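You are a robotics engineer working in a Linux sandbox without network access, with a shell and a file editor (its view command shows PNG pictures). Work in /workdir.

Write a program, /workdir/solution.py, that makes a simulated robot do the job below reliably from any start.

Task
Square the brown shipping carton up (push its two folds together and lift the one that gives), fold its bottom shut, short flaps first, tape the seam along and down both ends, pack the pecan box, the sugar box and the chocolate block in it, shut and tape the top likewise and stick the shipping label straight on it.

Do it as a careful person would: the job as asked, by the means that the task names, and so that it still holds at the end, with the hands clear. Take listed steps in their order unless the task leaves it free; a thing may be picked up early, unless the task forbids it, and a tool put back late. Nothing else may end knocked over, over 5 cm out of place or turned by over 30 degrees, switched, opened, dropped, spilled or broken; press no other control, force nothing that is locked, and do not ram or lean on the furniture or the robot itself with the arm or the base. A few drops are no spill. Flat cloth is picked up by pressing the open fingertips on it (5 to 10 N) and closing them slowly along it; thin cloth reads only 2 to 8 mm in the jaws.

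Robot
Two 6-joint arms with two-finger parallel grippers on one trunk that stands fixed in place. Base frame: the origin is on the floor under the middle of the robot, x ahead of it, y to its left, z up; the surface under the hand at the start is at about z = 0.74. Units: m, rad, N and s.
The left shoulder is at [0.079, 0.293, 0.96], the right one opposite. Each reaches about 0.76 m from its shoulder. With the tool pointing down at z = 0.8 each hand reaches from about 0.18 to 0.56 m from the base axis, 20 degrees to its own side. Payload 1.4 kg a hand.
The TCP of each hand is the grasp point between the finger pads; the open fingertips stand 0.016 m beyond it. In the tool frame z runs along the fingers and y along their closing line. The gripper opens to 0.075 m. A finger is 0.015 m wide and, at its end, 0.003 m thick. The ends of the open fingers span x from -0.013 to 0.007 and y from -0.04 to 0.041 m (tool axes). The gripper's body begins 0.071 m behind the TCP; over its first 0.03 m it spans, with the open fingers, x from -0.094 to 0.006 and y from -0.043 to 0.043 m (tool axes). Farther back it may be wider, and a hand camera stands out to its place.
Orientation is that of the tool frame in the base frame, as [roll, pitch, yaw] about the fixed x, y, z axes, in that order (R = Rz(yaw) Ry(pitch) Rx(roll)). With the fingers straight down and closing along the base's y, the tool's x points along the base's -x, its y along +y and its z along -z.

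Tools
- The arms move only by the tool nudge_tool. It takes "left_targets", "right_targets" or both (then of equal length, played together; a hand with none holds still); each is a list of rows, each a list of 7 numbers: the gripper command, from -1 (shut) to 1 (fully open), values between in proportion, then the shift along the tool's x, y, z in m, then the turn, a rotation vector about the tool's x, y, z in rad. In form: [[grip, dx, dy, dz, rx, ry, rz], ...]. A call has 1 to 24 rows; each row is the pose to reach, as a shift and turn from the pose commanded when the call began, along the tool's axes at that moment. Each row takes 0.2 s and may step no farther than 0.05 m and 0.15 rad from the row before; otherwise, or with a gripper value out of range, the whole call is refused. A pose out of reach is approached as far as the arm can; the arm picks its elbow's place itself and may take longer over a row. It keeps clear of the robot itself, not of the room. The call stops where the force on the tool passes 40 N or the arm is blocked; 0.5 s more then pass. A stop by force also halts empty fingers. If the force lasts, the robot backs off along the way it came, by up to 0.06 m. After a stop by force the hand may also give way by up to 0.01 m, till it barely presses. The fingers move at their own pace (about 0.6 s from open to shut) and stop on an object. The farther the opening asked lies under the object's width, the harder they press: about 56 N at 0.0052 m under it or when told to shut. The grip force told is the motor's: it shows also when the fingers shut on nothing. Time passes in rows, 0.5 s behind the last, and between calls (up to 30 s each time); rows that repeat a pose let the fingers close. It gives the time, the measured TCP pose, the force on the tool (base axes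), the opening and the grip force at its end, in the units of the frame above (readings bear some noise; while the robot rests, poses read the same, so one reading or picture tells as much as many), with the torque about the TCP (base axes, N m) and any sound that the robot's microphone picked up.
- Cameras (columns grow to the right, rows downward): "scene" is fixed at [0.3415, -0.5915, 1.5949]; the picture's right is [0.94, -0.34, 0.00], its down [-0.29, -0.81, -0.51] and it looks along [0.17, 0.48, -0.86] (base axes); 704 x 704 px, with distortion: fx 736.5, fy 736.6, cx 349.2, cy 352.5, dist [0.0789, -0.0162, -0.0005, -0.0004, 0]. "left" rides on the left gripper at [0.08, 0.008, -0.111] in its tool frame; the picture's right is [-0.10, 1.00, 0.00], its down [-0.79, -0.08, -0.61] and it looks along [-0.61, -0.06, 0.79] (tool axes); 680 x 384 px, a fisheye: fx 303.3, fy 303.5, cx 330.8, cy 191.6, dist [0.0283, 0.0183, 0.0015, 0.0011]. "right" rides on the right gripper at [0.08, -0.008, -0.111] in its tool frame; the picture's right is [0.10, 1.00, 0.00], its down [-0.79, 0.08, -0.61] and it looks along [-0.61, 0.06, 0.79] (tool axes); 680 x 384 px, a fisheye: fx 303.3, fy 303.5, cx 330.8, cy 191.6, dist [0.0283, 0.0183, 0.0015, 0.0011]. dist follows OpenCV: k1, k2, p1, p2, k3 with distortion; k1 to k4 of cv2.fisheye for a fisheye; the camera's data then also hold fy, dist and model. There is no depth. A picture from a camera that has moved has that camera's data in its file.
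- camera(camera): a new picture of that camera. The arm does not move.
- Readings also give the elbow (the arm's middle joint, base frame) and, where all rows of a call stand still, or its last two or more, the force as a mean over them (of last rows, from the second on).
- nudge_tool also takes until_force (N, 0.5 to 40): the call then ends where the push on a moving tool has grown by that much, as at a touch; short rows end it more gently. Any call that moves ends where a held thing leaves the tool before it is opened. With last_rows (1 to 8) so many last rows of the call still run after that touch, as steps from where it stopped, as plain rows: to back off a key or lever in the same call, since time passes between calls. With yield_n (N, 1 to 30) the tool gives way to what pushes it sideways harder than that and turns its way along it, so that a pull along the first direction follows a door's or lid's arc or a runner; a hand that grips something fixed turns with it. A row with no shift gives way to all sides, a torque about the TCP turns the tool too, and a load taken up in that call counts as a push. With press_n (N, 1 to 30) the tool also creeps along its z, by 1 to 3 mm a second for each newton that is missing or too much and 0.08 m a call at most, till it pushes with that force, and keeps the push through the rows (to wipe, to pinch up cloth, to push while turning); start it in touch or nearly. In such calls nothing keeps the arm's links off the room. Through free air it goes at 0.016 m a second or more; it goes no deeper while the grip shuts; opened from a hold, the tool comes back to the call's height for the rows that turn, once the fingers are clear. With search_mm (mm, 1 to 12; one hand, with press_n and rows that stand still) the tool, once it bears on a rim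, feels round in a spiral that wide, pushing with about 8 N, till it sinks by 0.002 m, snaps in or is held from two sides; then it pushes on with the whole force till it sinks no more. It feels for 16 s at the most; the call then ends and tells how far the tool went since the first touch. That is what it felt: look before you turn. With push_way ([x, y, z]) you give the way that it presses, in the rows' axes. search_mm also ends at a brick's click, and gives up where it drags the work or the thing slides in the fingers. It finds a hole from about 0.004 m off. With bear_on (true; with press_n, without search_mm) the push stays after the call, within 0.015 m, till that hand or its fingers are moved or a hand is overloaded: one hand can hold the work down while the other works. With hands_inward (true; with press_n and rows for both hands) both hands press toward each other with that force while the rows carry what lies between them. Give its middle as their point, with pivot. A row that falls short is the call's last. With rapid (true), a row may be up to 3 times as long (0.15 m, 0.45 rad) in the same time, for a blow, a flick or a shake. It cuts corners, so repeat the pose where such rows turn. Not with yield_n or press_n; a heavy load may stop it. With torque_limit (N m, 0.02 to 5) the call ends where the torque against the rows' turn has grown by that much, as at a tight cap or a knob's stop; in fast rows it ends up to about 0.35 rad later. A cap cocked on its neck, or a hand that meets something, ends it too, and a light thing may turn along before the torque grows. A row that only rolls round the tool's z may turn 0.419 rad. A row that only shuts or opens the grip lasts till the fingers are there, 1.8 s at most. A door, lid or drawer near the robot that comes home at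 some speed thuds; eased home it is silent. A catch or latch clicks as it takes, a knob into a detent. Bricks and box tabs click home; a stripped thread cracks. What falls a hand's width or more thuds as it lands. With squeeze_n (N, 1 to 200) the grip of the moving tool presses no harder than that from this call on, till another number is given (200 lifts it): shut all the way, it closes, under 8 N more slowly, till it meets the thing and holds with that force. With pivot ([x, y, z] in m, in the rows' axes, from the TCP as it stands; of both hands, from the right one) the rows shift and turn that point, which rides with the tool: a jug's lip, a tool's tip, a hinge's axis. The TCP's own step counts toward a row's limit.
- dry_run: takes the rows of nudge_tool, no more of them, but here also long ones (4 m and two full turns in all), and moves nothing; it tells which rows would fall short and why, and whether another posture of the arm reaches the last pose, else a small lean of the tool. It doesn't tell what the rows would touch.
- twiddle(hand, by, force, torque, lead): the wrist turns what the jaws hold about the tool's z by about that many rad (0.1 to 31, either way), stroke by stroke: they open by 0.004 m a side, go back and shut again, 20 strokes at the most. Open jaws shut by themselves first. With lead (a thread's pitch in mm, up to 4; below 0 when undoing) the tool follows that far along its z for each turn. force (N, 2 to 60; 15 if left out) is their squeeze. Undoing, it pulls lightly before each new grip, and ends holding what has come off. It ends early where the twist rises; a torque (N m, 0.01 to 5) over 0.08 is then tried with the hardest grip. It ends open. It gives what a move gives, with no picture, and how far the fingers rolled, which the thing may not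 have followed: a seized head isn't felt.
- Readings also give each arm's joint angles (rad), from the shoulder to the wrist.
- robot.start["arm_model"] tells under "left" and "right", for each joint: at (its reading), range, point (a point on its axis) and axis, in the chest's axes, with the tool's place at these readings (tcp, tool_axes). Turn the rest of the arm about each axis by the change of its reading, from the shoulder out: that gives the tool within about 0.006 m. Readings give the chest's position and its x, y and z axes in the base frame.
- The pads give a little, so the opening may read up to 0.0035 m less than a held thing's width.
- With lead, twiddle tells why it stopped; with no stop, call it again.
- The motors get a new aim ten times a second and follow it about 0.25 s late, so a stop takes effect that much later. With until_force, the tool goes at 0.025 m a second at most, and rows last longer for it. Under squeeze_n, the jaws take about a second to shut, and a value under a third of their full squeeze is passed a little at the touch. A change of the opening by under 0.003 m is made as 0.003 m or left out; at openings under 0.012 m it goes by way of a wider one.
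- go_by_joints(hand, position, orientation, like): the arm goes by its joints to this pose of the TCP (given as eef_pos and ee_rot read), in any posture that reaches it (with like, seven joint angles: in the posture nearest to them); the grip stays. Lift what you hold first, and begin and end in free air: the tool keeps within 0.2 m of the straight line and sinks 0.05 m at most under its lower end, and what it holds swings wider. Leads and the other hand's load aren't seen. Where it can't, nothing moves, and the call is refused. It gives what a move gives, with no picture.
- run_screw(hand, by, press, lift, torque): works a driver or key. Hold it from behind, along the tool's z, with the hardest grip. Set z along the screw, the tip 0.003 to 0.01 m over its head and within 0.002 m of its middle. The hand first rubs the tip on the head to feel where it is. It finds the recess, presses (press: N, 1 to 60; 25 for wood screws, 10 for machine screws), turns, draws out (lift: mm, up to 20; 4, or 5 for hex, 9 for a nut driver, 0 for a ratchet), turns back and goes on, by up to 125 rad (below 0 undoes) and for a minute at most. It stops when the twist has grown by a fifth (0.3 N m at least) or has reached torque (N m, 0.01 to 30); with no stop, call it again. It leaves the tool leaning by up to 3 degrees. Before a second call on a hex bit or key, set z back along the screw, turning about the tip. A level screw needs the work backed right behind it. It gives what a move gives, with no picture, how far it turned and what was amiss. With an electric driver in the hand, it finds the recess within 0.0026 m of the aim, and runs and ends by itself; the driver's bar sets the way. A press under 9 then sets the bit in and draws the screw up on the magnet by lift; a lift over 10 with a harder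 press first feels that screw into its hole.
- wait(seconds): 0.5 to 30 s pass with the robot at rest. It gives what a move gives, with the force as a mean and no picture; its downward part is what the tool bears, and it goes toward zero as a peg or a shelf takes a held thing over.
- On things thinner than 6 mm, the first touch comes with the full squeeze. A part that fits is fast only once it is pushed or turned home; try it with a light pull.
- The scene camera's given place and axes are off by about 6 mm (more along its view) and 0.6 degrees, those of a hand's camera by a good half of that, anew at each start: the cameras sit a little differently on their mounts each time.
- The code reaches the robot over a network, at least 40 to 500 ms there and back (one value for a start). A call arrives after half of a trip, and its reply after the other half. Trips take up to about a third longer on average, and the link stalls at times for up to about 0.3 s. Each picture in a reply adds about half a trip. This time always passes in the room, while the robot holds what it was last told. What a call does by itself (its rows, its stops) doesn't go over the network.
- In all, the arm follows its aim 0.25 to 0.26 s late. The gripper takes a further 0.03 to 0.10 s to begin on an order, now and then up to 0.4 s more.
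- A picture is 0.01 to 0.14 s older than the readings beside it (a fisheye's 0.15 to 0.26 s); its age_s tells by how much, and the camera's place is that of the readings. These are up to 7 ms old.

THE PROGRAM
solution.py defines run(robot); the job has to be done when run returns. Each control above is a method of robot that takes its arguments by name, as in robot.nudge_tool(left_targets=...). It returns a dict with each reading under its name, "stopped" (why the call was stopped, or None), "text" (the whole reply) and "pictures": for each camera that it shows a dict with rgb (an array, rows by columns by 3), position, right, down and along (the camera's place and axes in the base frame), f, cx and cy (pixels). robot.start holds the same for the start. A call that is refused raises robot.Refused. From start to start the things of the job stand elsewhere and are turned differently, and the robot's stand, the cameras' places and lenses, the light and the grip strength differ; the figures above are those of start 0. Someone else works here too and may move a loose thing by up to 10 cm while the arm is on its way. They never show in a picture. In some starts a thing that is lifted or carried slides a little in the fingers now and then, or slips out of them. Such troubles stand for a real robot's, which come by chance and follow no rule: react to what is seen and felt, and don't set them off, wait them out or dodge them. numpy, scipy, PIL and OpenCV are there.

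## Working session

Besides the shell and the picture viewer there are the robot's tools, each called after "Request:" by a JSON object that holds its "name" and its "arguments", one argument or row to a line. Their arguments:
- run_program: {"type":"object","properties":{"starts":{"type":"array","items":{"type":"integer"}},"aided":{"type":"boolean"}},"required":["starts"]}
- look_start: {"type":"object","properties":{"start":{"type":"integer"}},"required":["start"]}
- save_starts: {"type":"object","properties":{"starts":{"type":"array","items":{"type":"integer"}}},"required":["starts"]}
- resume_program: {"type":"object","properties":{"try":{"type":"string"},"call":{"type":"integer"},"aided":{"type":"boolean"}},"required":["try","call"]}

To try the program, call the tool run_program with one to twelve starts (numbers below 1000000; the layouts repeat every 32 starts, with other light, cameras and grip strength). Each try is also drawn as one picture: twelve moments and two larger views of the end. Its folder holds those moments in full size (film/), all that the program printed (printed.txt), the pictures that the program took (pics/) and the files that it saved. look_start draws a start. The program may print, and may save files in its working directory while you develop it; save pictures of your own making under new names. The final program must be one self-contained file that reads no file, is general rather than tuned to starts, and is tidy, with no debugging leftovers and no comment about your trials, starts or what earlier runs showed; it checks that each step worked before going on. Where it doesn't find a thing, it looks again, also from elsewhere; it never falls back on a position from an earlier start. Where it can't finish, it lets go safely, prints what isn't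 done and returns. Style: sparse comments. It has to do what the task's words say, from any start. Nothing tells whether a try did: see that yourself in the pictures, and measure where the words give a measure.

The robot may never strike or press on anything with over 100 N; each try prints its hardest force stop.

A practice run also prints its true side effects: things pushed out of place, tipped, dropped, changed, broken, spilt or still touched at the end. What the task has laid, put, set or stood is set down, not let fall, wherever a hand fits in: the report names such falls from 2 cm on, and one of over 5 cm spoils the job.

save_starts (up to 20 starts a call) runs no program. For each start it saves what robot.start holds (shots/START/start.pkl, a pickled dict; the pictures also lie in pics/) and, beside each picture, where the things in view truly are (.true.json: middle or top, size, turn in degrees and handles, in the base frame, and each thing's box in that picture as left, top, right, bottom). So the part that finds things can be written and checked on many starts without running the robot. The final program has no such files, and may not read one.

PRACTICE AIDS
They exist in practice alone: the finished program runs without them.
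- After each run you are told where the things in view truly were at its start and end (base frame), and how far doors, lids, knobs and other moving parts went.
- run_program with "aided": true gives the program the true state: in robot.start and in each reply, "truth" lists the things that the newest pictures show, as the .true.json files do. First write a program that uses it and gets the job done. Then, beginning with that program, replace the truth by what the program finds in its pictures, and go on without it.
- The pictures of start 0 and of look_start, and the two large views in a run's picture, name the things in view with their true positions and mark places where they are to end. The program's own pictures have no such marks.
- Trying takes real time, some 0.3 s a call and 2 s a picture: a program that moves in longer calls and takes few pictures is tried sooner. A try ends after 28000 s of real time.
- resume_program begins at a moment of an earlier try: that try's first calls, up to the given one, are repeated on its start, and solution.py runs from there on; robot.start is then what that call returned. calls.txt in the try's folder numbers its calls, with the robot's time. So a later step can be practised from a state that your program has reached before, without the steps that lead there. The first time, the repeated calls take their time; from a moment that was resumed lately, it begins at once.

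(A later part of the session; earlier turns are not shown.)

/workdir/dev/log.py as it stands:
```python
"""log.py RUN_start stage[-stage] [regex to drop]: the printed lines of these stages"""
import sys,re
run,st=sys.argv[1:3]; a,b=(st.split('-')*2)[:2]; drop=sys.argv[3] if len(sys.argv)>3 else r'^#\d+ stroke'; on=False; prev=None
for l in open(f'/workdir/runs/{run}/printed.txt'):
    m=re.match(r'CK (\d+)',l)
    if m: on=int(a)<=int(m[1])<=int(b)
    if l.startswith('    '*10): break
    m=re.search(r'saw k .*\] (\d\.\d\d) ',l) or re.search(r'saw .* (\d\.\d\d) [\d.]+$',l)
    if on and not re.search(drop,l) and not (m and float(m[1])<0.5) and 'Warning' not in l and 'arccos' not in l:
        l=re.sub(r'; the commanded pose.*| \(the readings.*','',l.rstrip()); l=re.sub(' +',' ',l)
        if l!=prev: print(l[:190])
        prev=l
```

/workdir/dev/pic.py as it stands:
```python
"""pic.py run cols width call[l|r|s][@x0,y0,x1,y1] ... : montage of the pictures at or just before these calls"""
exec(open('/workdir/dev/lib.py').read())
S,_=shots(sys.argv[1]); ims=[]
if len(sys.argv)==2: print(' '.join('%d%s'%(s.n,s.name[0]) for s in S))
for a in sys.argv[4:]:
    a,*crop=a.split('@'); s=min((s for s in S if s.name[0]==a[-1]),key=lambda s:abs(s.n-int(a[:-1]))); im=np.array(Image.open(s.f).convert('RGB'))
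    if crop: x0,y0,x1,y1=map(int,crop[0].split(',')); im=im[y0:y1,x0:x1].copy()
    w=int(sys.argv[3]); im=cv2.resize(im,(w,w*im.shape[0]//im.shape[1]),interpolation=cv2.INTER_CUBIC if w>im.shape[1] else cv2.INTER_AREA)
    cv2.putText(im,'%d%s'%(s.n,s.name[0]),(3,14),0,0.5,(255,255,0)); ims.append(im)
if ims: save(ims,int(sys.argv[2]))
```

View /workdir/runs/101_start34/film.png

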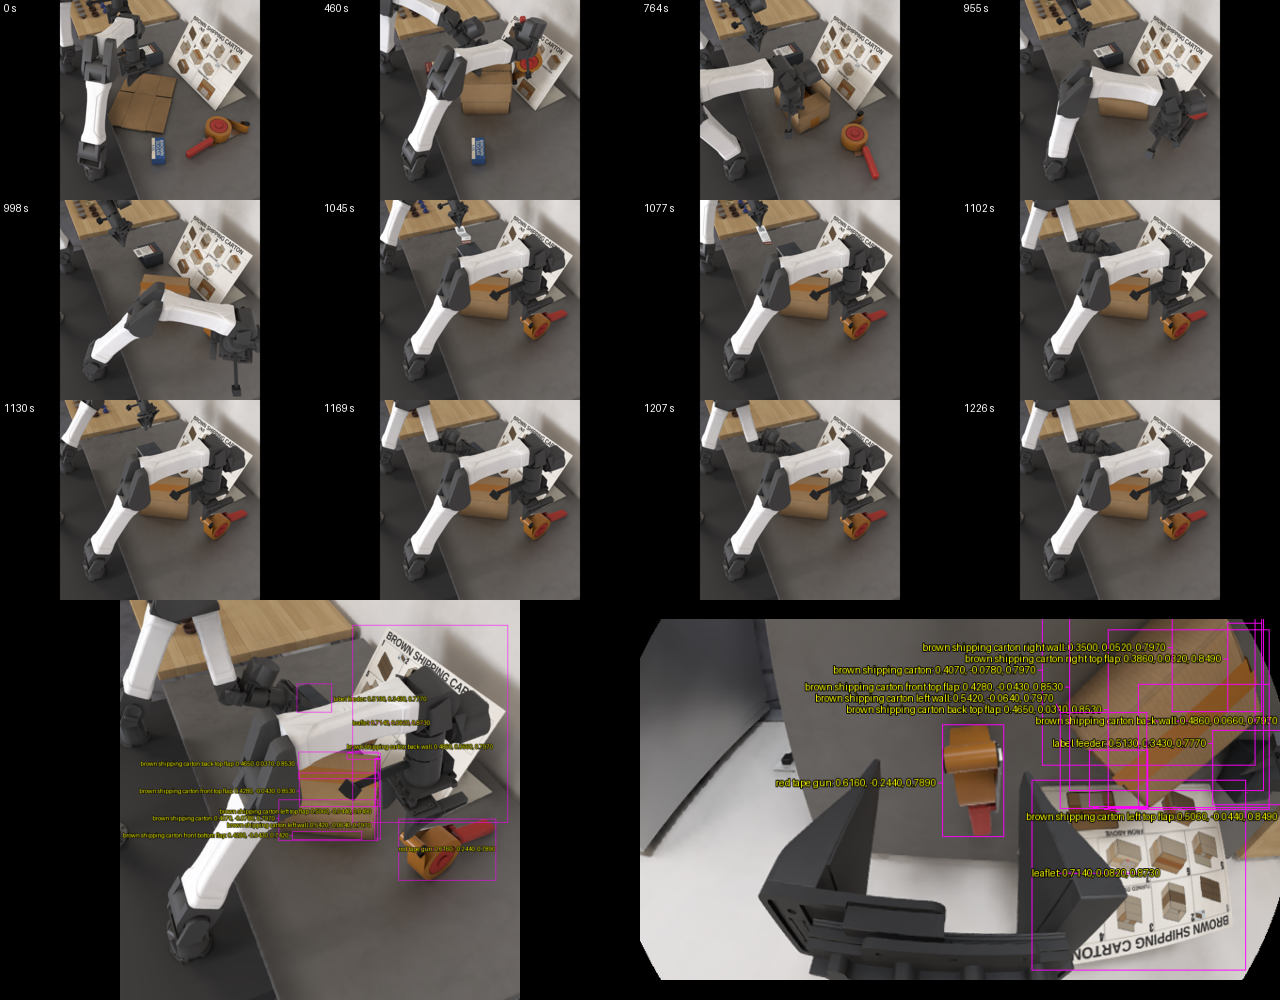

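View /workdir/runs/101_start39/film.png

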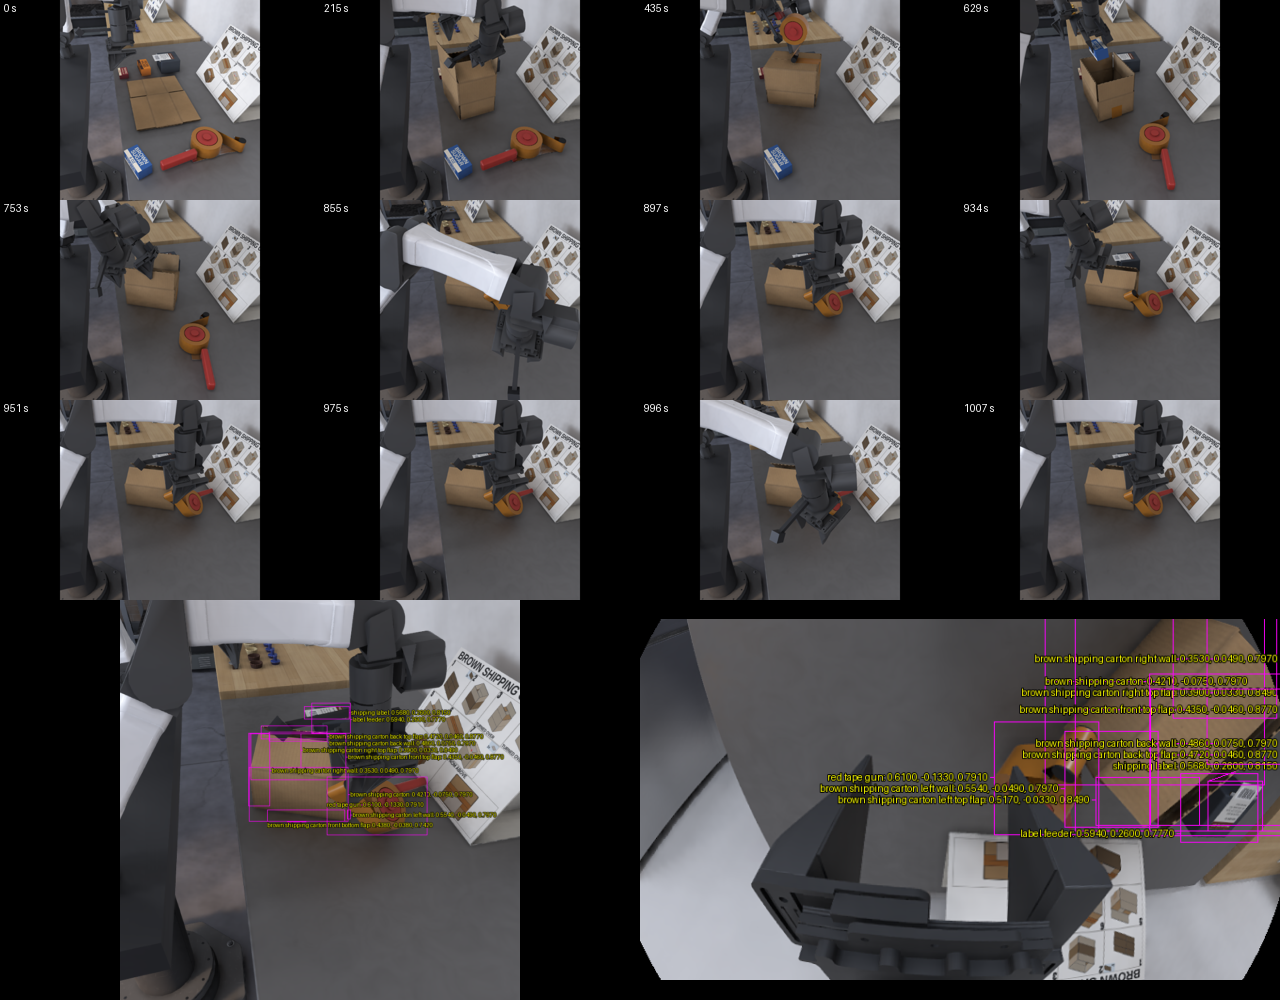

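```bash
cd /workdir; cat src/h_pack.py src/i_label.py; python3 dev/log.py 101_start63 6-8 'stroke|shoved' | cut -c1-230 | head -60
```

```text
# ---------------------------------------------------------------- packing

class Stowage(NamedTuple):
    """Which hand packs a thing, where in the carton, and how it holds and leans it."""
    hand: str
    v: float
    u: float
    along: float
    tilt: float
    lean: float


STOW_PLACE = vec(0.39, -0.02, 10)
STOWAGE = {'pecan box': Stowage('left', 0.05, 0.012, -0.03, 12, 14),
           'sugar box': Stowage('right', -0.025, 0.052, 0.018, 20, 0),
           'chocolate block': Stowage('left', -0.025, -0.054, 0.02, 20, 0)}


def goods_grip(name):
    """The tool's pose in the frame of the thing, whose x points to the camera's side."""
    s = STOWAGE[name]
    return vec(s.along, 0, GOODS[name][2] / 2 - 0.004), frame(vec(-sin(s.tilt), 0, -cos(s.tilt)), X)


def goods_grasp(name, place, up=0.0):
    (p, R), G = goods_grip(name), Rz(place[2])
    return vec(*place[:2], TABLE + GOODS[name][2] / 2 + up) + G @ p, G @ R


def stow(k, name, up, weight=0.0):
    """The command that holds a thing this high over its place in the carton."""
    s, size, (p, R) = STOWAGE[name], GOODS[name], goods_grip(name)
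    extra = ramp(up, 0.08, 0.19) * (22 - s.tilt)
    lean = s.lean or 8 * ramp(up, 0.12, 0.2)
    G = k.R @ Ry(-lean) @ Rz(90 * SIDE[s.hand]) @ Ry(extra)
    c = k.at(s.v * (1 - 0.5 * ramp(up, *((0.02, 0.1) if s.lean else (0.055, 0.11)))), s.u - SIDE[s.hand] * 0.001 * extra, 0)
    c[2] = TABLE + 2 * CARD + size[2] / 2 + size[1] / 2 * sin(lean) + up
    return loaded(s.hand, c + G @ p, G @ R, (c, weight * Z))


def stow_reach(k, name):
    return 0.1 * margin(STOWAGE[name].hand, [stow(k, name, up, 2) for up in (0, 0.1, 0.21)])


class Packer(Taper):
    """Puts the goods into the carton."""

    def grasp_for(self, name, place):
        """How much room the better of the two grips on a thing has, and the thing's place for that grip."""
        h, size = STOWAGE[name].hand, GOODS[name]
        rim = lattice(stood([box([0, 0, FEEDER_TOP], size * (1, 1, 0))], place), 0.02)
        overhead = distance(self.world['label'], rim).min() - 0.008
        return max(((min(overhead, self.ease(h, [back(goods_grasp(name, p), d) for d in (0, 0.03, 0.06)] + [goods_grasp(name, p, 0.07)],
                                             (name, 'table'), size[1] + 0.016) - 0.005), p)
                    for p in (place, place + 180 * Z)), key=lambda option: option[0])

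    def in_carton(self, place, rim=0.0):
        k = self.carton
        return (np.abs((vec(*place[:2], 0) - k.c) @ k.R)[:2] < vec(WIDTH, LENGTH) / 2 + rim).all()

    def pick(self, name, attempt):
        """Takes a thing up from the table, or else draws it to where it can be taken; tells whether it is held."""
        h, size = STOWAGE[name].hand, GOODS[name]
        room, self.places[name] = self.grasp_for(name, self.places[name])
        self.say('fetch', name, room, self.places[name])  # DEV
        if room < -0.002 * attempt:
            self.drag(h, name, size[2] * Z, 7, (-35, -15, 0, 15, 35, 145, 165, 180, 195, 215),
                      lambda place: min(place[0] - min(0.36, self.nearest), self.grasp_for(name, place)[0]))
        elif self.close_in(h, name, partial(goods_grasp, name), size[1] + 0.018, size[1], 40):
            del self.world[name]
            self.load[h] = carried(goods_grip(name), balls(X * (0.02 - size[0] / 2), X * (size[0] / 2 - 0.02), 4, 0.034))
            self.go(h, goods_grasp(name, self.places[name], 0.07))
        return len(self.load[h]) > 0

    def lower(self, name):
        """Sets a held thing down in the carton: on the floor, or else on what is in its way."""
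        h, k = STOWAGE[name].hand, self.carton
        self.go(h, *(stow(k, name, up, 2) for up in between(0.19, 0.065, 6)), step=0.02)
        short = 0.7 * np.clip(stow(k, name, 0.065)[0] - self.pose(h)[0], -0.008, 0.008) * (1, 1, 0)
        for aside in (0, -0.007, -0.012):
            high, low, down = ((p + short + aside * k.v, R) for p, R in (stow(k, name, 0.06, 2), stow(k, name, 0.025, 2), stow(k, name, -0.006)))
            self.go(h, high, low, step=0.012)
            self.say('low', short, self.pose(h)[0] - stow(k, name, 0.025)[0])  # DEV
            if self.pose(h)[0][2] < stow(k, name, 0.034)[0][2]:
                self.go(h, down, step=0.008)
                break
        self.peek('down', h)  # DEV
        self.go(h, self.pose(h))
        self.jaws(h, GOODS[name][1] + 0.008)
        self.load[h] = EMPTY

    def rise(self, name):
        """Takes the hand out of the carton."""
        h, k = STOWAGE[name].hand, self.carton
        p, R = self.pose(h)
        ups = [up for up in (0.1, 0.15, 0.19) if stow(k, name, up)[0][2] > p[2] + 0.03]
        self.go(h, (p + 0.03 * k.R @ Ry(-STOWAGE[name].lean) @ Z, R), *(stow(k, name, up) for up in ups), step=0.02)
        self.peek('out', h)  # DEV

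    def put_back(self, name):
        h, place = STOWAGE[name].hand, self.places[name]
        self.travel(h, goods_grasp(name, place, 0.07))
        self.go(h, goods_grasp(name, place, -0.002))
        self.load[h] = EMPTY
        self.note(name, place)
        self.withdraw(h, 0.06, GOODS[name][1] + 0.018)

    def pack(self, name):
        h, lost = STOWAGE[name].hand, None
        for attempt in range(9):
            if stow_reach(self.carton, name) < 0.002 or abs(self.carton.place[2] - STOW_PLACE[2]) > 15:
                self.swivel(choose(near(STOW_PLACE, 0.06, 0.01), lambda p: norm(p - STOW_PLACE) / 8,
                                   lambda p: [self.gap(RING, p, 'carton') + 0.02, stow_reach(self.carton.put(p), name)], 0.02), 0.01)
            try:
                if self.in_carton(self.find(name, [h])):
                    break
            except Trouble:
                if lost is None or not self.in_carton(lost, 0.04):
                    raise
                break
            try:
                if self.pick(name, attempt):
                    self.approach((h, stow(self.carton, name, 0.21, 2)))
                    self.lower(name)
                    self.rise(name)
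                    break
            except Trouble as trouble:
                print(trouble)
                self.failed('pack', trouble)  # DEV
                lost = self.pose(h)[0]
                if self.in_carton(lost):
                    self.rise(name)
                with suppress(Slipped):
                    if len(self.load[h]):
                        self.put_back(name)
                self.jaws(h, 0.06)
                self.see_carton(self.carton)
        else:
            raise Trouble(f'the {name} cannot be picked up')
        self.world.pop(name, None)
        self.see_carton(self.carton)

# ---------------------------------------------------------------- labelling

BITE, LABEL_V = 0.014, -0.037


def nip(point, yaw, pitch, swing, roll):
    """The jaws one over the other with their tips at the point, and the label running from there along yaw."""
    R = Rz(yaw) @ Ry(pitch) @ Rz(swing) @ frame(X, roll * Y)
    return point - R @ TIP, R


def at_feeder(place, grip, out=0.0, up=0.0):
    return nip(vec(*place[:2], FEEDER_TOP + up) + Rz(place[2]) @ X * (BITE - LABEL[0] / 2 - out), place[2], *grip)


def over_top(k, grip, up, out=0.0, shift=np.zeros(3)):
    """The left hand at the label's place on the carton, shifted by (v, u, yaw)."""
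    along = k.R @ Rz(shift[2]) @ -Y
    return nip(k.at(LABEL_V + shift[0], shift[1], CARD / 2 + up) - along * (LABEL[0] / 2 - BITE + out), heading(along), *grip)


def dab(k, v, u, force=0.0, up=0.0):
    """The right fingertips on the label, coming from the carton's right."""
    return touch('right', k.at(LABEL_V + v, u, CARD / 2 + up), k.R @ Ry(-22) @ DOWN, -force * Z)


class Labeller(Packer):
    """Sticks the label on."""
    label_grip, label_laid = None, False

    def take_label(self):
        """Pinches the label's free end and lifts it off the feeder; gives the grip."""
        k = self.carton
        for _ in range(4):
            self.find('label', ['left'])
            self.travel('left', self.vantage('left', vec(*self.places['label'][:2], FEEDER_TOP), 0.25, SIDES[1]))
            if not self.still_there('label', 'left'):
                continue
            place = self.places['label']
            feeder, self.world['label'] = self.world['label'], self.world['label'][:1]

            def worth(grip):
                poses = [at_feeder(place, grip, *step) for step in ((0.04, 0.006), (0, 0), (0.05, 0.11))]
                poses += [over_top(k, grip, up, out, turn * Z) for up, out, turn in ((0.1, -0.02, 0), (0.005, 0, -8), (0.005, 0, 8), (0.05, 0.08, 0))]
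                yield self.ease('left', poses, ('carton',), 0.02)

            grip = choose(itertools.product((30, 38), (0, -15, 15, -30), (-1, 1)), lambda g: 0.0003 * (g[0] - 30 + abs(g[1])), worth, 0.01)
            self.say('nip', grip, choose.most)  # DEV
            self.world['label'] = feeder
            self.travel('left', at_feeder(place, grip, 0.04, 0.006), 0.032)
            if self.still_there('label', 'left', 'scene'):
                self.world['label'] = feeder[:1]
                self.settle('left', at_feeder(place, grip, 0, -0.001))
                self.jaws('left', 0, squeeze_n=200)
                self.go('left', *(at_feeder(place, grip, *step) for step in ((0.005, 0.01), (0.015, 0.03), (0.04, 0.05), (0.05, 0.11))), step=0.012)
                return grip
        raise Trouble('the label cannot be picked up')

    def see_label(self):
        """How far the label on the carton lies off its place, as (v, u, yaw); None if it isn't seen there."""
        k, views = self.carton, [self.shoot(name) for name in ('right', 'scene')]

        def whole(v):
            return k._replace(c=k.c + v[:3], R=k.R @ Rz(v[3]))

        values, _, _ = fit(views, lambda v: {'warm': whole(v).plates()}, np.zeros(4), vec(0.006, 0.006, 0.004, 3), reach=(14, 8, 5, 3), step=0.008)
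        s = whole(values)

        def shape(v):
            return {'plain': placed([box(-0.009 * X, LABEL - 0.018 * X)], s.at(LABEL_V + v[0], v[1], CARD), s.R @ Rz(v[2] - 90))}

        fits = [fit(views, shape, v * X, vec(0.015, 0.015, 8), reach=(24, 14, 8, 4, 3), step=0.006) for v in (0, -0.03, 0.03)]
        off, share, length = max(fits, key=lambda found: found[1] * found[2])
        self.log_label(off, share, length, values)  # DEV
        return off if share > 0.5 and share * length > 0.1 else None

    def press_label(self, off, spots):
        k, spots = self.carton, off[:2] + spots
        self.travel('right', dab(k, *spots[0], up=0.04), 0)
        self.go('right', *(dab(k, *spot, *step) for spot in spots for step in ((0, 0.012), (0, 0.003), (3, 0), (6, 0), (0, 0.012))),
                dab(k, *spots[-1], up=0.04), step=0.01)

    def lay_label(self, grip):
        """Lays the label on the carton, turns it straight while it still slides, tacks it down and lets go of it."""
        k, shift = self.carton, np.zeros(3)
        self.load['left'] = balls([0, 0, 0.02], [0, 0, 0.1], 4, 0.045)
        self.travel('left', over_top(k, grip, 0.1, -0.02))
        self.load['left'] = EMPTY
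        self.travel('right', self.vantage('right', k.at(LABEL_V, -0.01, 0), 0.26, (95, 55)), 0.075)
        try:
            self.go('left', *(over_top(k, grip, *step) for step in ((0.06, -0.02), (0.03, -0.006), (0.006, 0))), step=0.008)
            for _ in range(5):
                off = self.see_label()
                if off is None:
                    return
                if norm(off / (0.005, 0.012, 1.5)) < 1:
                    break
                shift = np.clip(shift - 0.8 * off, -vec(0.03, 0.03, 15), vec(0.03, 0.03, 15))
                self.go('left', over_top(k, grip, 0.018, 0, shift), over_top(k, grip, 0.006, 0, shift), step=0.005)
            self.checkpoint('laid')  # DEV
            self.press_label(off, [(0, u) for u in (-0.045, -0.022, 0)])
        finally:
            self.label_grip, self.label_laid = None, True
            self.go('left', over_top(k, grip, 0.009, 0, shift), opening=0.012)
            self.go('left', over_top(k, grip, 0.009, 0.03, shift), over_top(k, grip, 0.05, 0.08, shift), step=0.008)

    def check_label(self):
        self.travel('left', self.vantage('left', self.carton.c, 0.45, SIDES[0]))
        self.travel('right', self.vantage('right', self.carton.at(LABEL_V, 0, 0), 0.3, (95, 55)), 0.075)
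        off = self.see_label()
        if off is None:
            self.label_laid = False
            raise Trouble('the label has not come onto the carton')
        return off

    def label(self):
        if not self.label_laid:
            self.label_grip = self.label_grip or self.take_label()
            self.lay_label(self.label_grip)
        self.press_label(self.check_label(), [(v, u) for u in (0, -0.022, -0.045, 0.022, 0.045) for v in (0, -0.026, 0.026)])
        if abs(self.check_label()[2]) > 5:
            print('The label does not lie straight.')


CK 6 call 516 time 916 real 2110
#517 off left 8
#520 saw pecan b (409 280 -87) e(-15 2 -1) 1.00 0.3
#520 fetch pecan box 0.017 [ 0.409 0.28 -87.166]
#522 off left 11
#524 saw pecan b (410 272 -87) e(-14 -6 -1) 0.92 0.2
#529 gripped pecan box 0.0537 l(409 310 764) F[ 0 -2 0] f[0 0 2] r(293 -244 985) F[0 0 0] f[0 0 0]
#535 saw k (399 -37 8) sk2 [ 1 0 2 -2] 0.81 1.9 | c(416 -32 797) y9 th87 bb90 fb90 lb90 rb90
#537 low [-0.001 -0.005 0. ] [ 0.001 0.003 -0.008]
#538 down l(449 -46 778) F[ 0 -2 -3] f[-2 1 10] r(292 -244 984) F[0 0 0] f[-1 0 0]
#541 out l(426 -59 955) F[-3 0 4] f[-2 2 -1] r(292 -244 984) F[0 0 0] f[0 0 0]
#546 saw k (400 -33 9) sk2 [ 0 0 1 -1] 0.88 2.5 | c(417 -28 797) y9 th87 bb90 fb90 lb90 rb90
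CK 7 call 546 time 962 real 2220
#549 saw sugar b (297 -313 85) e(-22 -4 0) 0.93 0.5
#549 fetch sugar box 0.02 [ 0.297 -0.313 265.344]
#552 saw sugar b (295 -315 265) e(-24 -6 0) 1.00 0.4
#555 gripped sugar box 0.0517 l(281 171 976) F[-2 -1 5] f[ 0 0 -1] r(295 -328 765) F[0 0 1] f[ 0 -1 1]
#560 saw k (402 -33 9) sk2 [ 0 1 1 -1] 0.84 2.3 | c(417 -28 797) y9 th87 bb90 fb90 lb90 rb90
#562 low [-0.002 -0. -0. ] [-0. 0. 0.004]
#563 down l(281 172 976) F[-2 -1 5] f[0 0 0] r(366 1 772) F[ 1 1 -3] f[-2 -3 2]
#566 out l(281 172 976) F[-2 -1 5] f[0 0 0] r(381 6 961) F[ 0 -1 1] f[ 0 -1 1]
#571 saw k (395 -34 9) sk2 [ 0 0 1 -1] 0.87 2.5 | c(411 -29 797) y9 th87 bb90 fb90 lb90 rb90
CK 8 call 571 time 996 real 2306
#574 saw chocola (305 228 58) e(-13 -2 0) 1.00 0.3
#574 fetch chocolate block 0.024 [ 0.305 0.228 238.278]
#576 off left 11
#578 saw chocola (301 227 237) e(-17 -3 -1) 1.00 0.3
#583 gripped chocolate block 0.0496 l(294 218 747) F[-2 -3 7] f[0 0 2] r(281 -237 983) F[0 0 1] f[1 0 0]
#588 saw k (394 -34 9) sk2 [ 0 0 1 -1] 0.88 1.8 | c(411 -29 797) y9 th87 bb90 fb90 lb90 rb90
#590 low [-0.002 -0.006 0. ] [ 0.002 0.004 -0.011]
#591 down l(377 -73 754) F[ 0 -2 -2] f[-1 2 7] r(281 -237 983) F[0 0 1] f[0 1 0]
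STOP l(378 -72 754) f[0 0 0] r(281 -237 983) f[0 0 0] : 3, the hardest at 40 N
row 1 (row 1: the arm can't take that pose from this posture; short by 0.0 m and 0.052 rad)
#593 pack:2002 lower:1967 jaws:781 go:778 move:2242 move:775
#594 out l(389 -65 924) F[-4 4 7] f[ 0 0 -1] r(281 -237 983) F[0 0 1] f[ 0 0 -1]
STOP l(294 225 741) f[-1 1 3] r(281 -237 983) f[0 0 0] : 4, the hardest at 40 N stopped in row 5 (left hand): the force on the tool passed its limit at 40 N
pack the chocolate block: stopped in row 5 (left hand): the force on the tool passed its limit at 40 N
#596 work:2175 pack:2013 put_back:1981 go:778 move:2242 move:775
pack the chocolate block: the chocolate block is not to be seen
#615 work:2175 pack:1993 find:959
pack the chocolate block: the chocolate block is not to be seen
#634 work:2175 pack:1993 find:959
pack the chocolate block: the chocolate block is not to be seen
#653 work:2175 pack:1993 find:959
pack the chocolate block: the chocolate block is not to be seen
#672 work:2175 pack:1993 find:959
```

```bash
cd /workdir; sed -n '659,666p' runs/101_start34/calls.txt | cut -c1-400; python3 dev/pic.py 101_start34 3 430 651l 653l 658l 658s 672l 672s
```

```text
659 1025.0 s nudge_tool
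660 1025.9 s nudge_tool
661 1026.7 s nudge_tool
662 1027.8 s nudge_tool
663 1028.6 s nudge_tool
664 1029.5 s nudge_tool
665 1030.3 s nudge_tool
666 1031.5 s nudge_tool
```

View /tmp/a.png

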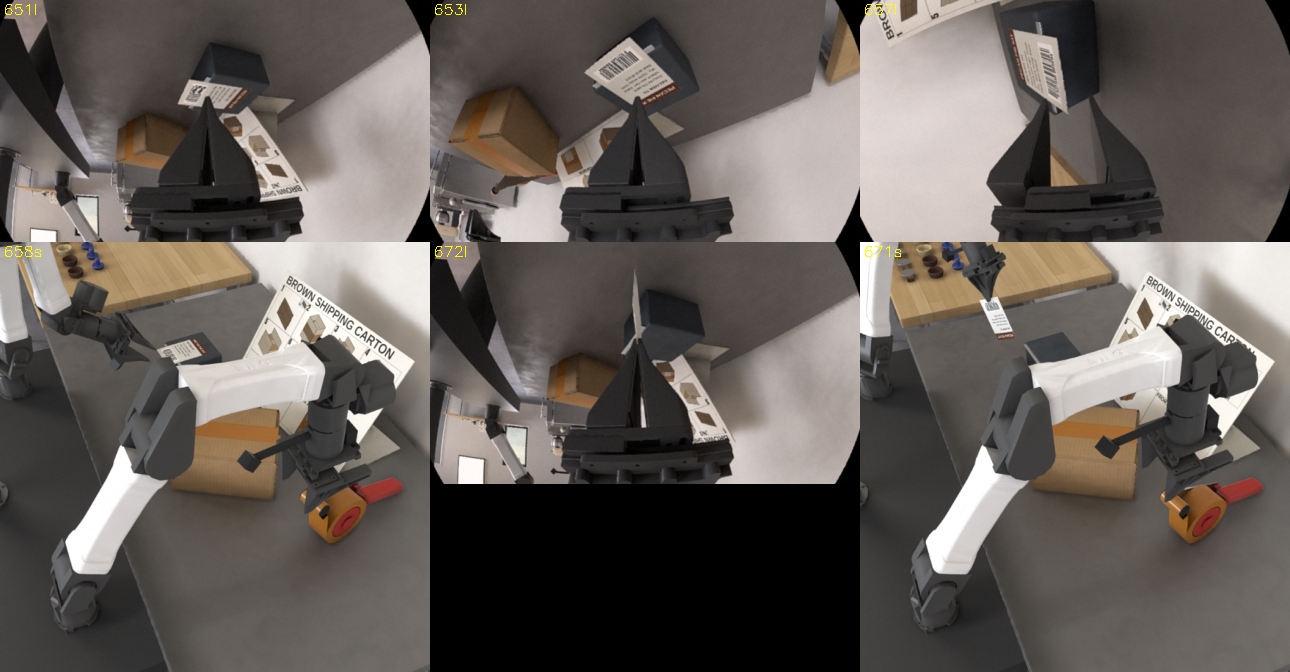

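```bash
cd /workdir; grep -n "STOP" runs/101_start63/printed.txt | head; python3 dev/log.py 101_start63 1-5 'stroke|shoved|saw|push' | grep -i "stop\|reach\|cannot\|not " | cut -c1-200 | head; cat dev/lib.py; sed -n 1,80p dev/hooks.py
```

```text
23:STOP l(523 97 737) f[0 0 0] r(402 -179 865) f[-1 -1  1] : 1, the hardest at 40 N stopped in row 6 (left hand): the force on the tool passed its limit at 40 N (the readings are from after the stop); the commanded pose is now the measured one
111:STOP l(325 106 1023) f[0 0 0] r(410 -270 930) f[1 1 0] : 2, the hardest at 40 N stopped in row 9 (left hand): the arm was blocked; the commanded pose is now the measured one
219:STOP l(456 71 925) f[-1  0 21] r(252 96 1005) f[-1  0 -3] : 3, the hardest at 40 N
268:STOP l(378 -72 754) f[0 0 0] r(281 -237 983) f[0 0 0] : 3, the hardest at 40 N
272:STOP l(294 225 741) f[-1  1  3] r(281 -237 983) f[0 0 0] : 4, the hardest at 40 N stopped in row 5 (left hand): the force on the tool passed its limit at 40 N (the readings are from after the stop); the commanded pose is now the measured one
STOP l(523 97 737) f[0 0 0] r(402 -179 865) f[-1 -1 1] : 1, the hardest at 40 N stopped in row 6 (left hand): the force on the tool passed its limit at 40 N
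stopped in row 6 (left hand): the force on the tool passed its limit at 40 N
square the carton up: the carton is not square
square the carton up: the carton is not square
square the carton up: the carton is not square
square the carton up: the carton is not square
square the carton up: the carton is not square
STOP l(325 106 1023) f[0 0 0] r(410 -270 930) f[1 1 0] : 2, the hardest at 40 N stopped in row 9 (left hand): the arm was blocked
square the carton up: stopped in row 9 (left hand): the arm was blocked
STOP l(456 71 925) f[-1 0 21] r(252 96 1005) f[-1 0 -3] : 3, the hardest at 40 N
import glob,pickle,json,time,sys
from PIL import Image
for f in sorted(glob.glob('/workdir/src/[a-x]_*.py')): exec(compile(open(f).read(),f,'exec'))
np.set_printoptions(precision=4, suppress=True, linewidth=200)
def rpy(r): return Rotation.from_euler('xyz', r).as_matrix()
def dataset(start,run='064'):
    data,st,T=pickle.load(open(f'/workdir/runs/{run}_start{start}/data.pkl','rb')); rig=Rig()
    return [View(c,p,{h:(vec(*r[h+'_eef_pos']),rpy(r[h+'_ee_rot'])) for h in SIDE},{h:hand_balls(r[h+'_width']) for h in SIDE},rig) for c,p,r in data],rig,T
def flat_true(T):
    w=T['c back wall']; yaw=heading(-vec(*w['axis'])); return vec(*(vec(*w['centre'])+Rz(yaw)@vec(0,0.08,0))[:2],yaw)
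def draw(view,parts,cover=(),reach=6,gamma=0.8,im=None):
    im=np.clip(255*(view.rgb/255)**gamma,0,255).astype(np.uint8).copy() if im is None else im
    for colour,boxes in parts.items():
        keep,uv,n=outline(view,boxes,edge_marks(boxes,0.008),cover)
        if not len(keep): continue
        m=find_edges(view,colour,uv,n,reach)
        for p,x in zip(uv,m): cv2.circle(im,tuple((p*4).round().astype(int).tolist()),5,(0,255,0) if abs(x)<2 else (255,0,255),-1,shift=2)
    return im
def save(ims,cols=1,w=None,path='/tmp/a.png'):
    if w: ims=[cv2.resize(i,(w,int(w*i.shape[0]/i.shape[1])),interpolation=cv2.INTER_AREA) for i in ims]
    rows=[ims[i:i+cols] for i in range(0,len(ims),cols)]; w=max(i.shape[1] for i in ims)
    W=np.zeros((sum(max(i.shape[0] for i in r) for r in rows),w*cols,3),np.uint8); y=0
    for r in rows:
        for k,i in enumerate(r): W[y:y+i.shape[0],k*w:k*w+i.shape[1]]=i if i.ndim==3 else i[...,None]
        y+=max(i.shape[0] for i in r)
    Image.fromarray(W).save(path)
def layout(s):
    T={}
    for c in ('scene','left','right'):
        for t in json.load(open(f'/workdir/shots/{s}/pics/000_{c}.true.json'))['things']: T[t['name'].replace('brown shipping carton','c')]=t
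    return T
def places(T):
    out={}
    for n,t in T.items():
        if n in GOODS: out[n]=vec(*t['centre'][:2],t['yaw'])
        if n=='red tape gun': out['tape gun']=vec(*t['centre'][:2],t['yaw'])
        if n=='shipping label': out['label']=vec(*t['centre'][:2],wrap(t['yaw']+90))
        if n=='c back wall': out['flat carton']=flat_true(T)
    return out
KEEP=False
def shots(run):
    """Views of a dev run, with its final rig errors; each has .truth, .n, .stage"""
    d=sorted(glob.glob(f'/workdir/runs/{run}*'))[0]; S,err=pickle.load(open(d+'/shots.pkl','rb')); rig=Rig(); rig.error=err.copy(); out=[]
    files=[f for f in sorted(glob.glob(d+'/pics/*.png')) if not f.split('/')[-1].startswith('000')]
    files=sorted(files,key=lambda f:int(f.split("/")[-1].split("_")[0]))[-len(S):]; assert all(m["name"] in f for m,f in zip(S,files))
    class Lazy:
        def __init__(s,m,f): s.m,s.f=m,f; s.__dict__.update(n=m['n'],name=m['name'],stage=m['stage'],truth=m['truth'])
        def __call__(s):
            m=s.m; KEEP or rig.greys.update({m['name']:[np.median([x['grey'] for x in S if x['name']==m['name']][:15],0)]}); R=m['told'][1]
            pic=dict(rgb=np.array(Image.open(s.f).convert('RGB')),position=m['told'][0],right=R[:,0],down=R[:,1],along=R[:,2],f=m['f'][0],fy=m['f'][1],cx=m['c'][0],cy=m['c'][1],dist=m['k'],model='fisheye' if m['fisheye'] else '')
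            v=View(m['name'],pic,m['read'],m['hands'],rig); v.truth,v.n,v.stage=m['truth'],m['n'],m['stage']; return v
    return [Lazy(m,f) for m,f in zip(S,files)],rig


import base64, pickle, time, traceback
np.set_printoptions(precision=3, suppress=True, linewidth=200)
OUT = []


class Done(Exception): pass


class Spy:
    def __init__(s, robot): s.robot, s.start, s.n, s.truth, s.Refused = robot, robot.start, 0, {}, robot.Refused
    def __getattr__(s, name):
        def call(**kw):
            r = getattr(s.robot, name)(**kw); s.n += 1
            if name == 'camera': s.truth = {t['name'].replace('brown shipping carton', 'c'): t for t in r.get('truth') or []}
            return r
        return call


def true_carton(T):
    walls = [n for n in T if n.endswith('wall')]
    if not walls: return None
    h = -unit(T[walls[0]]['axis']); a = None
    for n, t in T.items():
        if 'flap' not in n: continue
        s = n.split(); ax = np.array(t['axis']) * (1 if s[2] == 'top' else -1)
        if s[1] in ('front', 'back'): a = ax * (1 if s[1] == 'back' else -1); break
        a = np.cross(ax * (1 if s[1] == 'left' else -1), h) * -1
    if a is None: return None
    a = unit(a - h * (a @ h)); w = np.cross(h, a)
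    th = T[walls[0]]['now'] if 'back' not in walls[0] else 180 - T[walls[0]]['now']
    off = {'left': 0.11175 * a, 'right': -0.11175 * a, 'back': 0.08175 * (-cos(th) * a + sin(th) * w)}
    c = np.mean([np.array(T[n]['centre']) - off[n.split()[1]] for n in walls], 0)
    return c, np.column_stack([a, w, h]), th, {''.join(x[0] for x in n.split()[1:3]): round(t['now']) for n, t in sorted(T.items()) if 'flap' in n}


def mm(v): return '(' + ' '.join('%d' % round(x * 1e3) for x in v) + ')'
def xyy(p): return '(%d %d %d)' % (round(p[0] * 1e3), round(p[1] * 1e3), round(p[2]))


class Dev(Job):
    pending = None
    def say(s, *a, quiet=False):
        line = ' '.join(str(np.round(x, 3)) if isinstance(x, (np.ndarray, float)) else str(x) for x in a)
        print('#%d' % s.robot.n, line)
        if not quiet and LOUD(s.stage): OUT.append(line)
    def shoot(s, name):
        v = super().shoot(name); s.seen.update(s.robot.truth)
        s.shots.append(dict(n=s.robot.n, name=name, read=v.read, hands=v.hands, told=v.told, f=v.f, c=v.c, k=v.k, fisheye=v.fisheye, grey=v.grey, truth=s.robot.truth, stage=s.stage))
        return v
    def move(s, *a, **kw):
        s.seen = {}; t = s.reply['time']
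        try: return super().move(*a, **kw)
        except Trouble as e:
            if not isinstance(e, Slipped):
                print('STOP', ' '.join('%s%s f%s' % (h[0], mm(s.tip(h)), np.round(s.reply[h + '_contact_force']).astype(int)) for h in SIDE), s.reply['text'].split('stops so far')[-1][:400].replace('\n', ' ')); raise
            OUT.append('SLIP #%d %.1fs %s' % (s.robot.n, s.reply['time'] - t, ' '.join(h[0] + mm(s.pose(h)[0]) for h in a[0]))); print(OUT[-1], s.reply['text'][:300]); raise
    def truth_line(s):
        k = true_carton(s.seen)
        if k is None: return 'unseen'
        c, K, th, fl = k
        tilt = deg(np.arccos(np.abs(K[2]).max()))
        return 'c%s y%d th%d%s %s' % (mm(c), wrap(heading(K[:, 0]) - 90 if abs(K[2, 0]) < 0.7 else heading(K[:, 1]), 180), th, ' tilt%d' % tilt if tilt > 2 else '', ' '.join('%s%d' % x for x in fl.items() if abs(x[1]) > 2))
    def peek(s, tag, cam=None):
        hands = ' '.join('%s%s F%s f%s' % (h[0], mm(s.tip(h)), s.push(h, s.tip(h)).round().astype(int), np.round(s.reply[h + '_contact_force']).astype(int)) for h in SIDE)
        if not PEEK(s.stage): return s.say(tag, hands, quiet=True)
        for c in [cam] if cam else ('scene', 'left', 'right'):
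            if cam or true_carton(s.seen) is None: s.shoot(c)
        things = ' '.join('%s%s y%d t%d' % (n[:3], mm(t['centre']), t['yaw'], t['tilt']) for n, t in s.seen.items() if n in GOODS and cam)
        s.say(tag, s.truth_line(), things); s.say('   ', hands, quiet=True)
    def peek_gun(s, k, cam=None):
        if not PEEK(s.stage): return
        if cam: s.shoot(cam)
        for c in ('scene', 'left', 'right'):
            s.shoot(c); t = s.seen.get('red tape gun'); K = true_carton(s.seen)
            if t and K: break
        else: return
        u = K[1][:, 0] * np.sign(K[1][:, 0] @ k.u); k = k._replace(c=K[0], R=frame(Z, cross(u, Z)))
        g = vec(*t['centre']); d = vec(*t['handles'][0]) - g
```

```bash
cd /workdir; python3 dev/log.py 101_start63 1-2 'stroke|shoved|off ' | cut -c1-150 | head -100; sed -n 216,222p runs/101_start63/printed.txt | cut -c1-200
```

```text
CK 1 call 39 time 58 real 163
#44 saw flat ca (430 -61 -5) e(-20 -6 -1) 0.91 3.1
#44 flat [ 0.43 -0.061 -5.207] -> [ 0.44 -0.08 -20. ] 0.007
#51 saw flat ca (428 -60 -5) e(-23 -4 0) 0.91 2.5
#59 saw flat ca (438 -82 -26) e(-18 -5 0) 0.86 3.2
#59 flat [ 0.438 -0.082 -26.418] -> [ 0.44 -0.08 -20. ] 0.007
#59 at folds [ 0.444 -0.069 -26.418] -0.011
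#65 saw k (440 -82 -26) sk-87 [-2 0 2 0] 0.92 3.2 | c(457 -77 747) y-26 th2
#70 push (7, 17) spare -12 lag [70, 52] l(526 98 735) F[ -5 -10 -7] f[ 4 12 8] r(373 -234 767) F[4 9 2] f[ -4 -10 0]
#71 push (33, 18) spare -16 lag [73, 31] l(525 98 735) F[ -5 -11 -7] f[ 3 12 8] r(404 -207 850) F[ 3 9 -4] f[ -4 -10 6]
#74 seated l(530 106 734) F[ 1 0 -7] f[1 0 7] r(361 -239 765) F[ 1 3 -1] f[-2 -5 0]
#75 push (45, 14) spare -13 lag [54, 61] l(528 101 735) F[-4 -8 -7] f[5 7 7] r(397 -183 864) F[ 7 10 -11] f[ -9 -11 12]
STOP l(523 97 737) f[0 0 0] r(402 -179 865) f[-1 -1 1] : 1, the hardest at 40 N stopped in row 6 (left hand): the force on the tool passed its limit a
stopped in row 6 (left hand): the force on the tool passed its limit at 40 N
#76 handling:1040 square:1301 push_folds:1242 both:1188 move:2242 move:775
#89 saw k (466 -25 -21) sk-69 [ 0 1 0 -2] 0.87 2.6 | c(487 -17 771) y-20 th19
square the carton up: the carton is not square
#89 work:2175 square:1305
#96 at folds [ 0.469 -0.016 -20.626] -0.033
#102 saw k (470 -21 -21) sk-69 [-1 2 0 -3] 0.78 2.4 | c(487 -17 771) y-20 th19
#104 seated l(540 164 746) F[ 1 -1 -9] f[-1 -2 11] r(427 -157 798) F[-2 -2 2] f[1 0 0]
#105 push (45, 14) spare -99 lag [52, 15] l(534 146 752) F[ -2 -7 -10] f[ 4 5 12] r(462 -62 875) F[ 0 -2 -1] f[-2 -1 -1]
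#105 handling:1040 square:1301 push_folds:1246
#117 saw k (467 -26 -21) sk-73 [-2 2 0 -2] 0.92 3.3 | c(487 -18 765) y-20 th15
#117 saw k (467 -25 -21) sk-73 [-2 2 0 -2] 0.91 3.4 | c(487 -18 765) y-20 th15
square the carton up: the carton is not square
#117 work:2175 square:1305
#124 at folds [ 0.471 -0.016 -20.88 ] -0.034
#130 saw k (470 -22 -21) sk-74 [-3 4 0 -3] 0.86 2.4 | c(487 -18 765) y-20 th15
#132 seated l(542 165 746) F[ 1 -1 -9] f[-2 -1 11] r(426 -159 786) F[-2 -2 2] f[0 0 0]
#133 push (45, 14) spare -104 lag [50, 16] l(534 142 752) F[ -2 -6 -10] f[ 1 3 11] r(463 -60 876) F[ 0 -1 -2] f[0 0 0]
#133 handling:1040 square:1301 push_folds:1246
#145 saw k (468 -24 -21) sk-77 [-3 2 0 -2] 0.96 3.3 | c(487 -17 761) y-20 th12
square the carton up: the carton is not square
#145 work:2175 square:1305
#152 at folds [ 0.444 -0.002 -20.959] -0.034
#158 saw k (469 -21 -21) sk-77 [-3 4 0 -3] 0.92 2.6 | c(487 -17 761) y-20 th12
#160 seated l(518 175 754) F[ 1 -2 -11] f[-2 0 15] r(400 -148 777) F[-2 -2 3] f[ 1 0 -1]
#161 push (45, 14) spare -135 lag [30, 15] l(473 120 744) F[ 1 3 -4] f[ 1 -2 4] r(438 -47 878) F[ 0 -2 -1] f[0 0 0]
#161 handling:1040 square:1301 push_folds:1246
#173 saw k (460 -32 -19) sk-86 [-2 1 2 -2] 0.92 3.6 | c(480 -26 747) y-18 th2
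square the carton up: the carton is not square
#173 work:2175 square:1305
#185 saw flat ca (461 -30 -19) e(-19 -4 -1) 0.87 2.8
#185 flat [ 0.461 -0.03 -19.199] -> [ 0.44 -0.08 -20. ] 0.007
#191 saw flat ca (458 -30 -19) e(-21 -4 0) 0.81 2.3
#200 saw flat ca (440 -81 -19) e(-19 -6 0) 0.85 2.7
#200 flat [ 0.44 -0.081 -18.892] -> [ 0.44 -0.08 -20. ] 0.007
#200 at folds [ 0.445 -0.068 -18.892] 0.012
#208 saw k (441 -80 -19) sk-87 [0 0 0 0] 0.92 2.4 | c(459 -75 747) y-18 th2
#213 push (7, 17) spare 0 lag [62, 60] l(502 110 736) F[ -3 -11 -7] f[ 1 12 8] r(389 -252 762) F[ 5 14 -2] f[ -6 -14 0]
#214 push (33, 18) spare -18 lag [65, 31] l(502 111 736) F[ -3 -12 -7] f[ 3 13 7] r(425 -204 858) F[ 2 10 -7] f[-1 -8 7]
#217 seated l(504 117 735) F[ 1 0 -8] f[-1 0 6] r(383 -245 765) F[ 1 3 -1] f[-2 -4 0]
#218 push (45, 14) spare -14 lag [47, 54] l(503 113 736) F[-2 -8 -8] f[4 9 7] r(414 -186 863) F[ 5 10 -10] f[ -8 -11 12]
#219 push (75, 10) spare -92 lag [10, 11] l(467 -16 776) F[ 0 -2 0] f[ 0 1 -1] r(403 -191 877) F[0 1 1] f[ 0 -1 1]
#220 push (95, 8.5) spare -65 lag [11, 16] l(453 -60 774) F[-1 -2 0] f[ 3 0 -2] r(395 -212 882) F[1 2 0] f[-1 -1 0]
#224 over 110 l(475 76 823) F[-1 1 0] f[-1 0 -2] r(409 -148 825) F[ 0 1 -3] f[-1 -2 2]
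#230 saw k (435 -120 -22) sk-6 [0 2 0 1] 0.90 3.6 | c(455 -112 823) y-21 th84
square the carton up: the carton is not square
#230 work:2175 square:1305
#237 at folds [ 0.442 -0.184 -21.527] 0.003
#242 saw k (438 -117 -22) sk-5 [0 2 1 0] 0.78 1.8 | c(455 -112 823) y-21 th84
#244 seated l(514 -18 754) F[-1 0 0] f[ 3 1 -1] r(427 -223 890) F[ 0 1 -1] f[-2 -1 0]
#245 push (95, 8.5) spare -73 lag [10, 16] l(507 -32 777) F[-1 -2 0] f[ 3 3 -1] r(445 -175 880) F[ 1 2 -1] f[-3 -5 1]
#249 over 112 l(522 68 810) F[1 1 0] f[-4 1 1] r(458 -134 852) F[ 1 2 -12] f[-2 -3 11]
STOP l(325 106 1023) f[0 0 0] r(410 -270 930) f[1 1 0] : 2, the hardest at 40 N stopped in row 9 (left hand): the arm was blocked
square the carton up: stopped in row 9 (left hand): the arm was blocked
#251 work:2175 square:1291 __exit__:148 handling:1048 see_carton:1014 watch:917 travel:834 go:778 move:2242 move:775
#263 saw k (428 -135 -20) sk2 [0 1 0 1] 0.87 2.7 | c(448 -129 823) y-19 th92
#263 saw k (428 -136 -20) sk2 [0 2 0 1] 0.87 2.7 | c(448 -129 823) y-19 th92
#263 at folds [ 0.405 -0.201 -19.717] 0.007
#269 saw k (429 -136 -20) sk1 [0 2 1 0] 0.87 2.3 | c(448 -129 823) y-19 th92
#271 seated l(466 -25 747) F[ 0 -1 0] f[-2 2 1] r(400 -217 889) F[ 0 1 -1] f[-1 -1 0]
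#272 push (95, 8.5) spare -61 lag [23, 9] l(457 -38 759) F[-1 -1 1] f[-2 2 -1] r(411 -187 882) F[ 0 1 -1] f[-2 -2 0]
#276 over 110 l(481 101 809) F[0 0 0] f[-1 0 0] r(421 -143 854) F[ 2 2 -13] f[-2 -3 12]
#283 saw k (415 -166 -18) sk3 [0 1 0 0] 0.88 2.5 | c(434 -161 823) y-17 th92
CK 2 call 283 time 516 real 1084
#288 saw k (413 -168 -17) sk2 [ 0 2 0 -1] 0.85 2.0 | c(434 -161 823) y-17 th92
#292 lugged l(494 -37 978) F[-1 1 -1] f[-3 1 -1] r(314 -331 1010) F[0 0 0] f[0 1 0]
#300 saw k (410 -34 11) sk0 [ 1 0 3 -4] 0.88 3.3 | c(426 -29 876) y11 th88 bb-3
#459 stroke [ 0.126 -0.048 40.    -5.    -0.6  ] e (0 -13 2) F [-2.  -2.5  0.6] rip
#460 roller true (9 126 -52) b39 s-2 est (0 113 -46) c(468 10 876) y65 th87 bb90 fb90 lb90 rb90
#461 stroke [ 0.122 -0.048 45.    -4.    -0.5  ] e (1 -9 -7) F [-2.2 -1.9  1.1] 
STOP l(456 71 925) f[-1  0 21] r(252 96 1005) f[-1  0 -3] : 3, the hardest at 40 N
stopped in row 2 (right hand): the arm was blocked; the commanded pose is now the measured one
#470 handling:1040 seal:1857 tape:1812 cut_strip:1792 to:1552 go:778 move:2242 move:775
#479 off right 21
```

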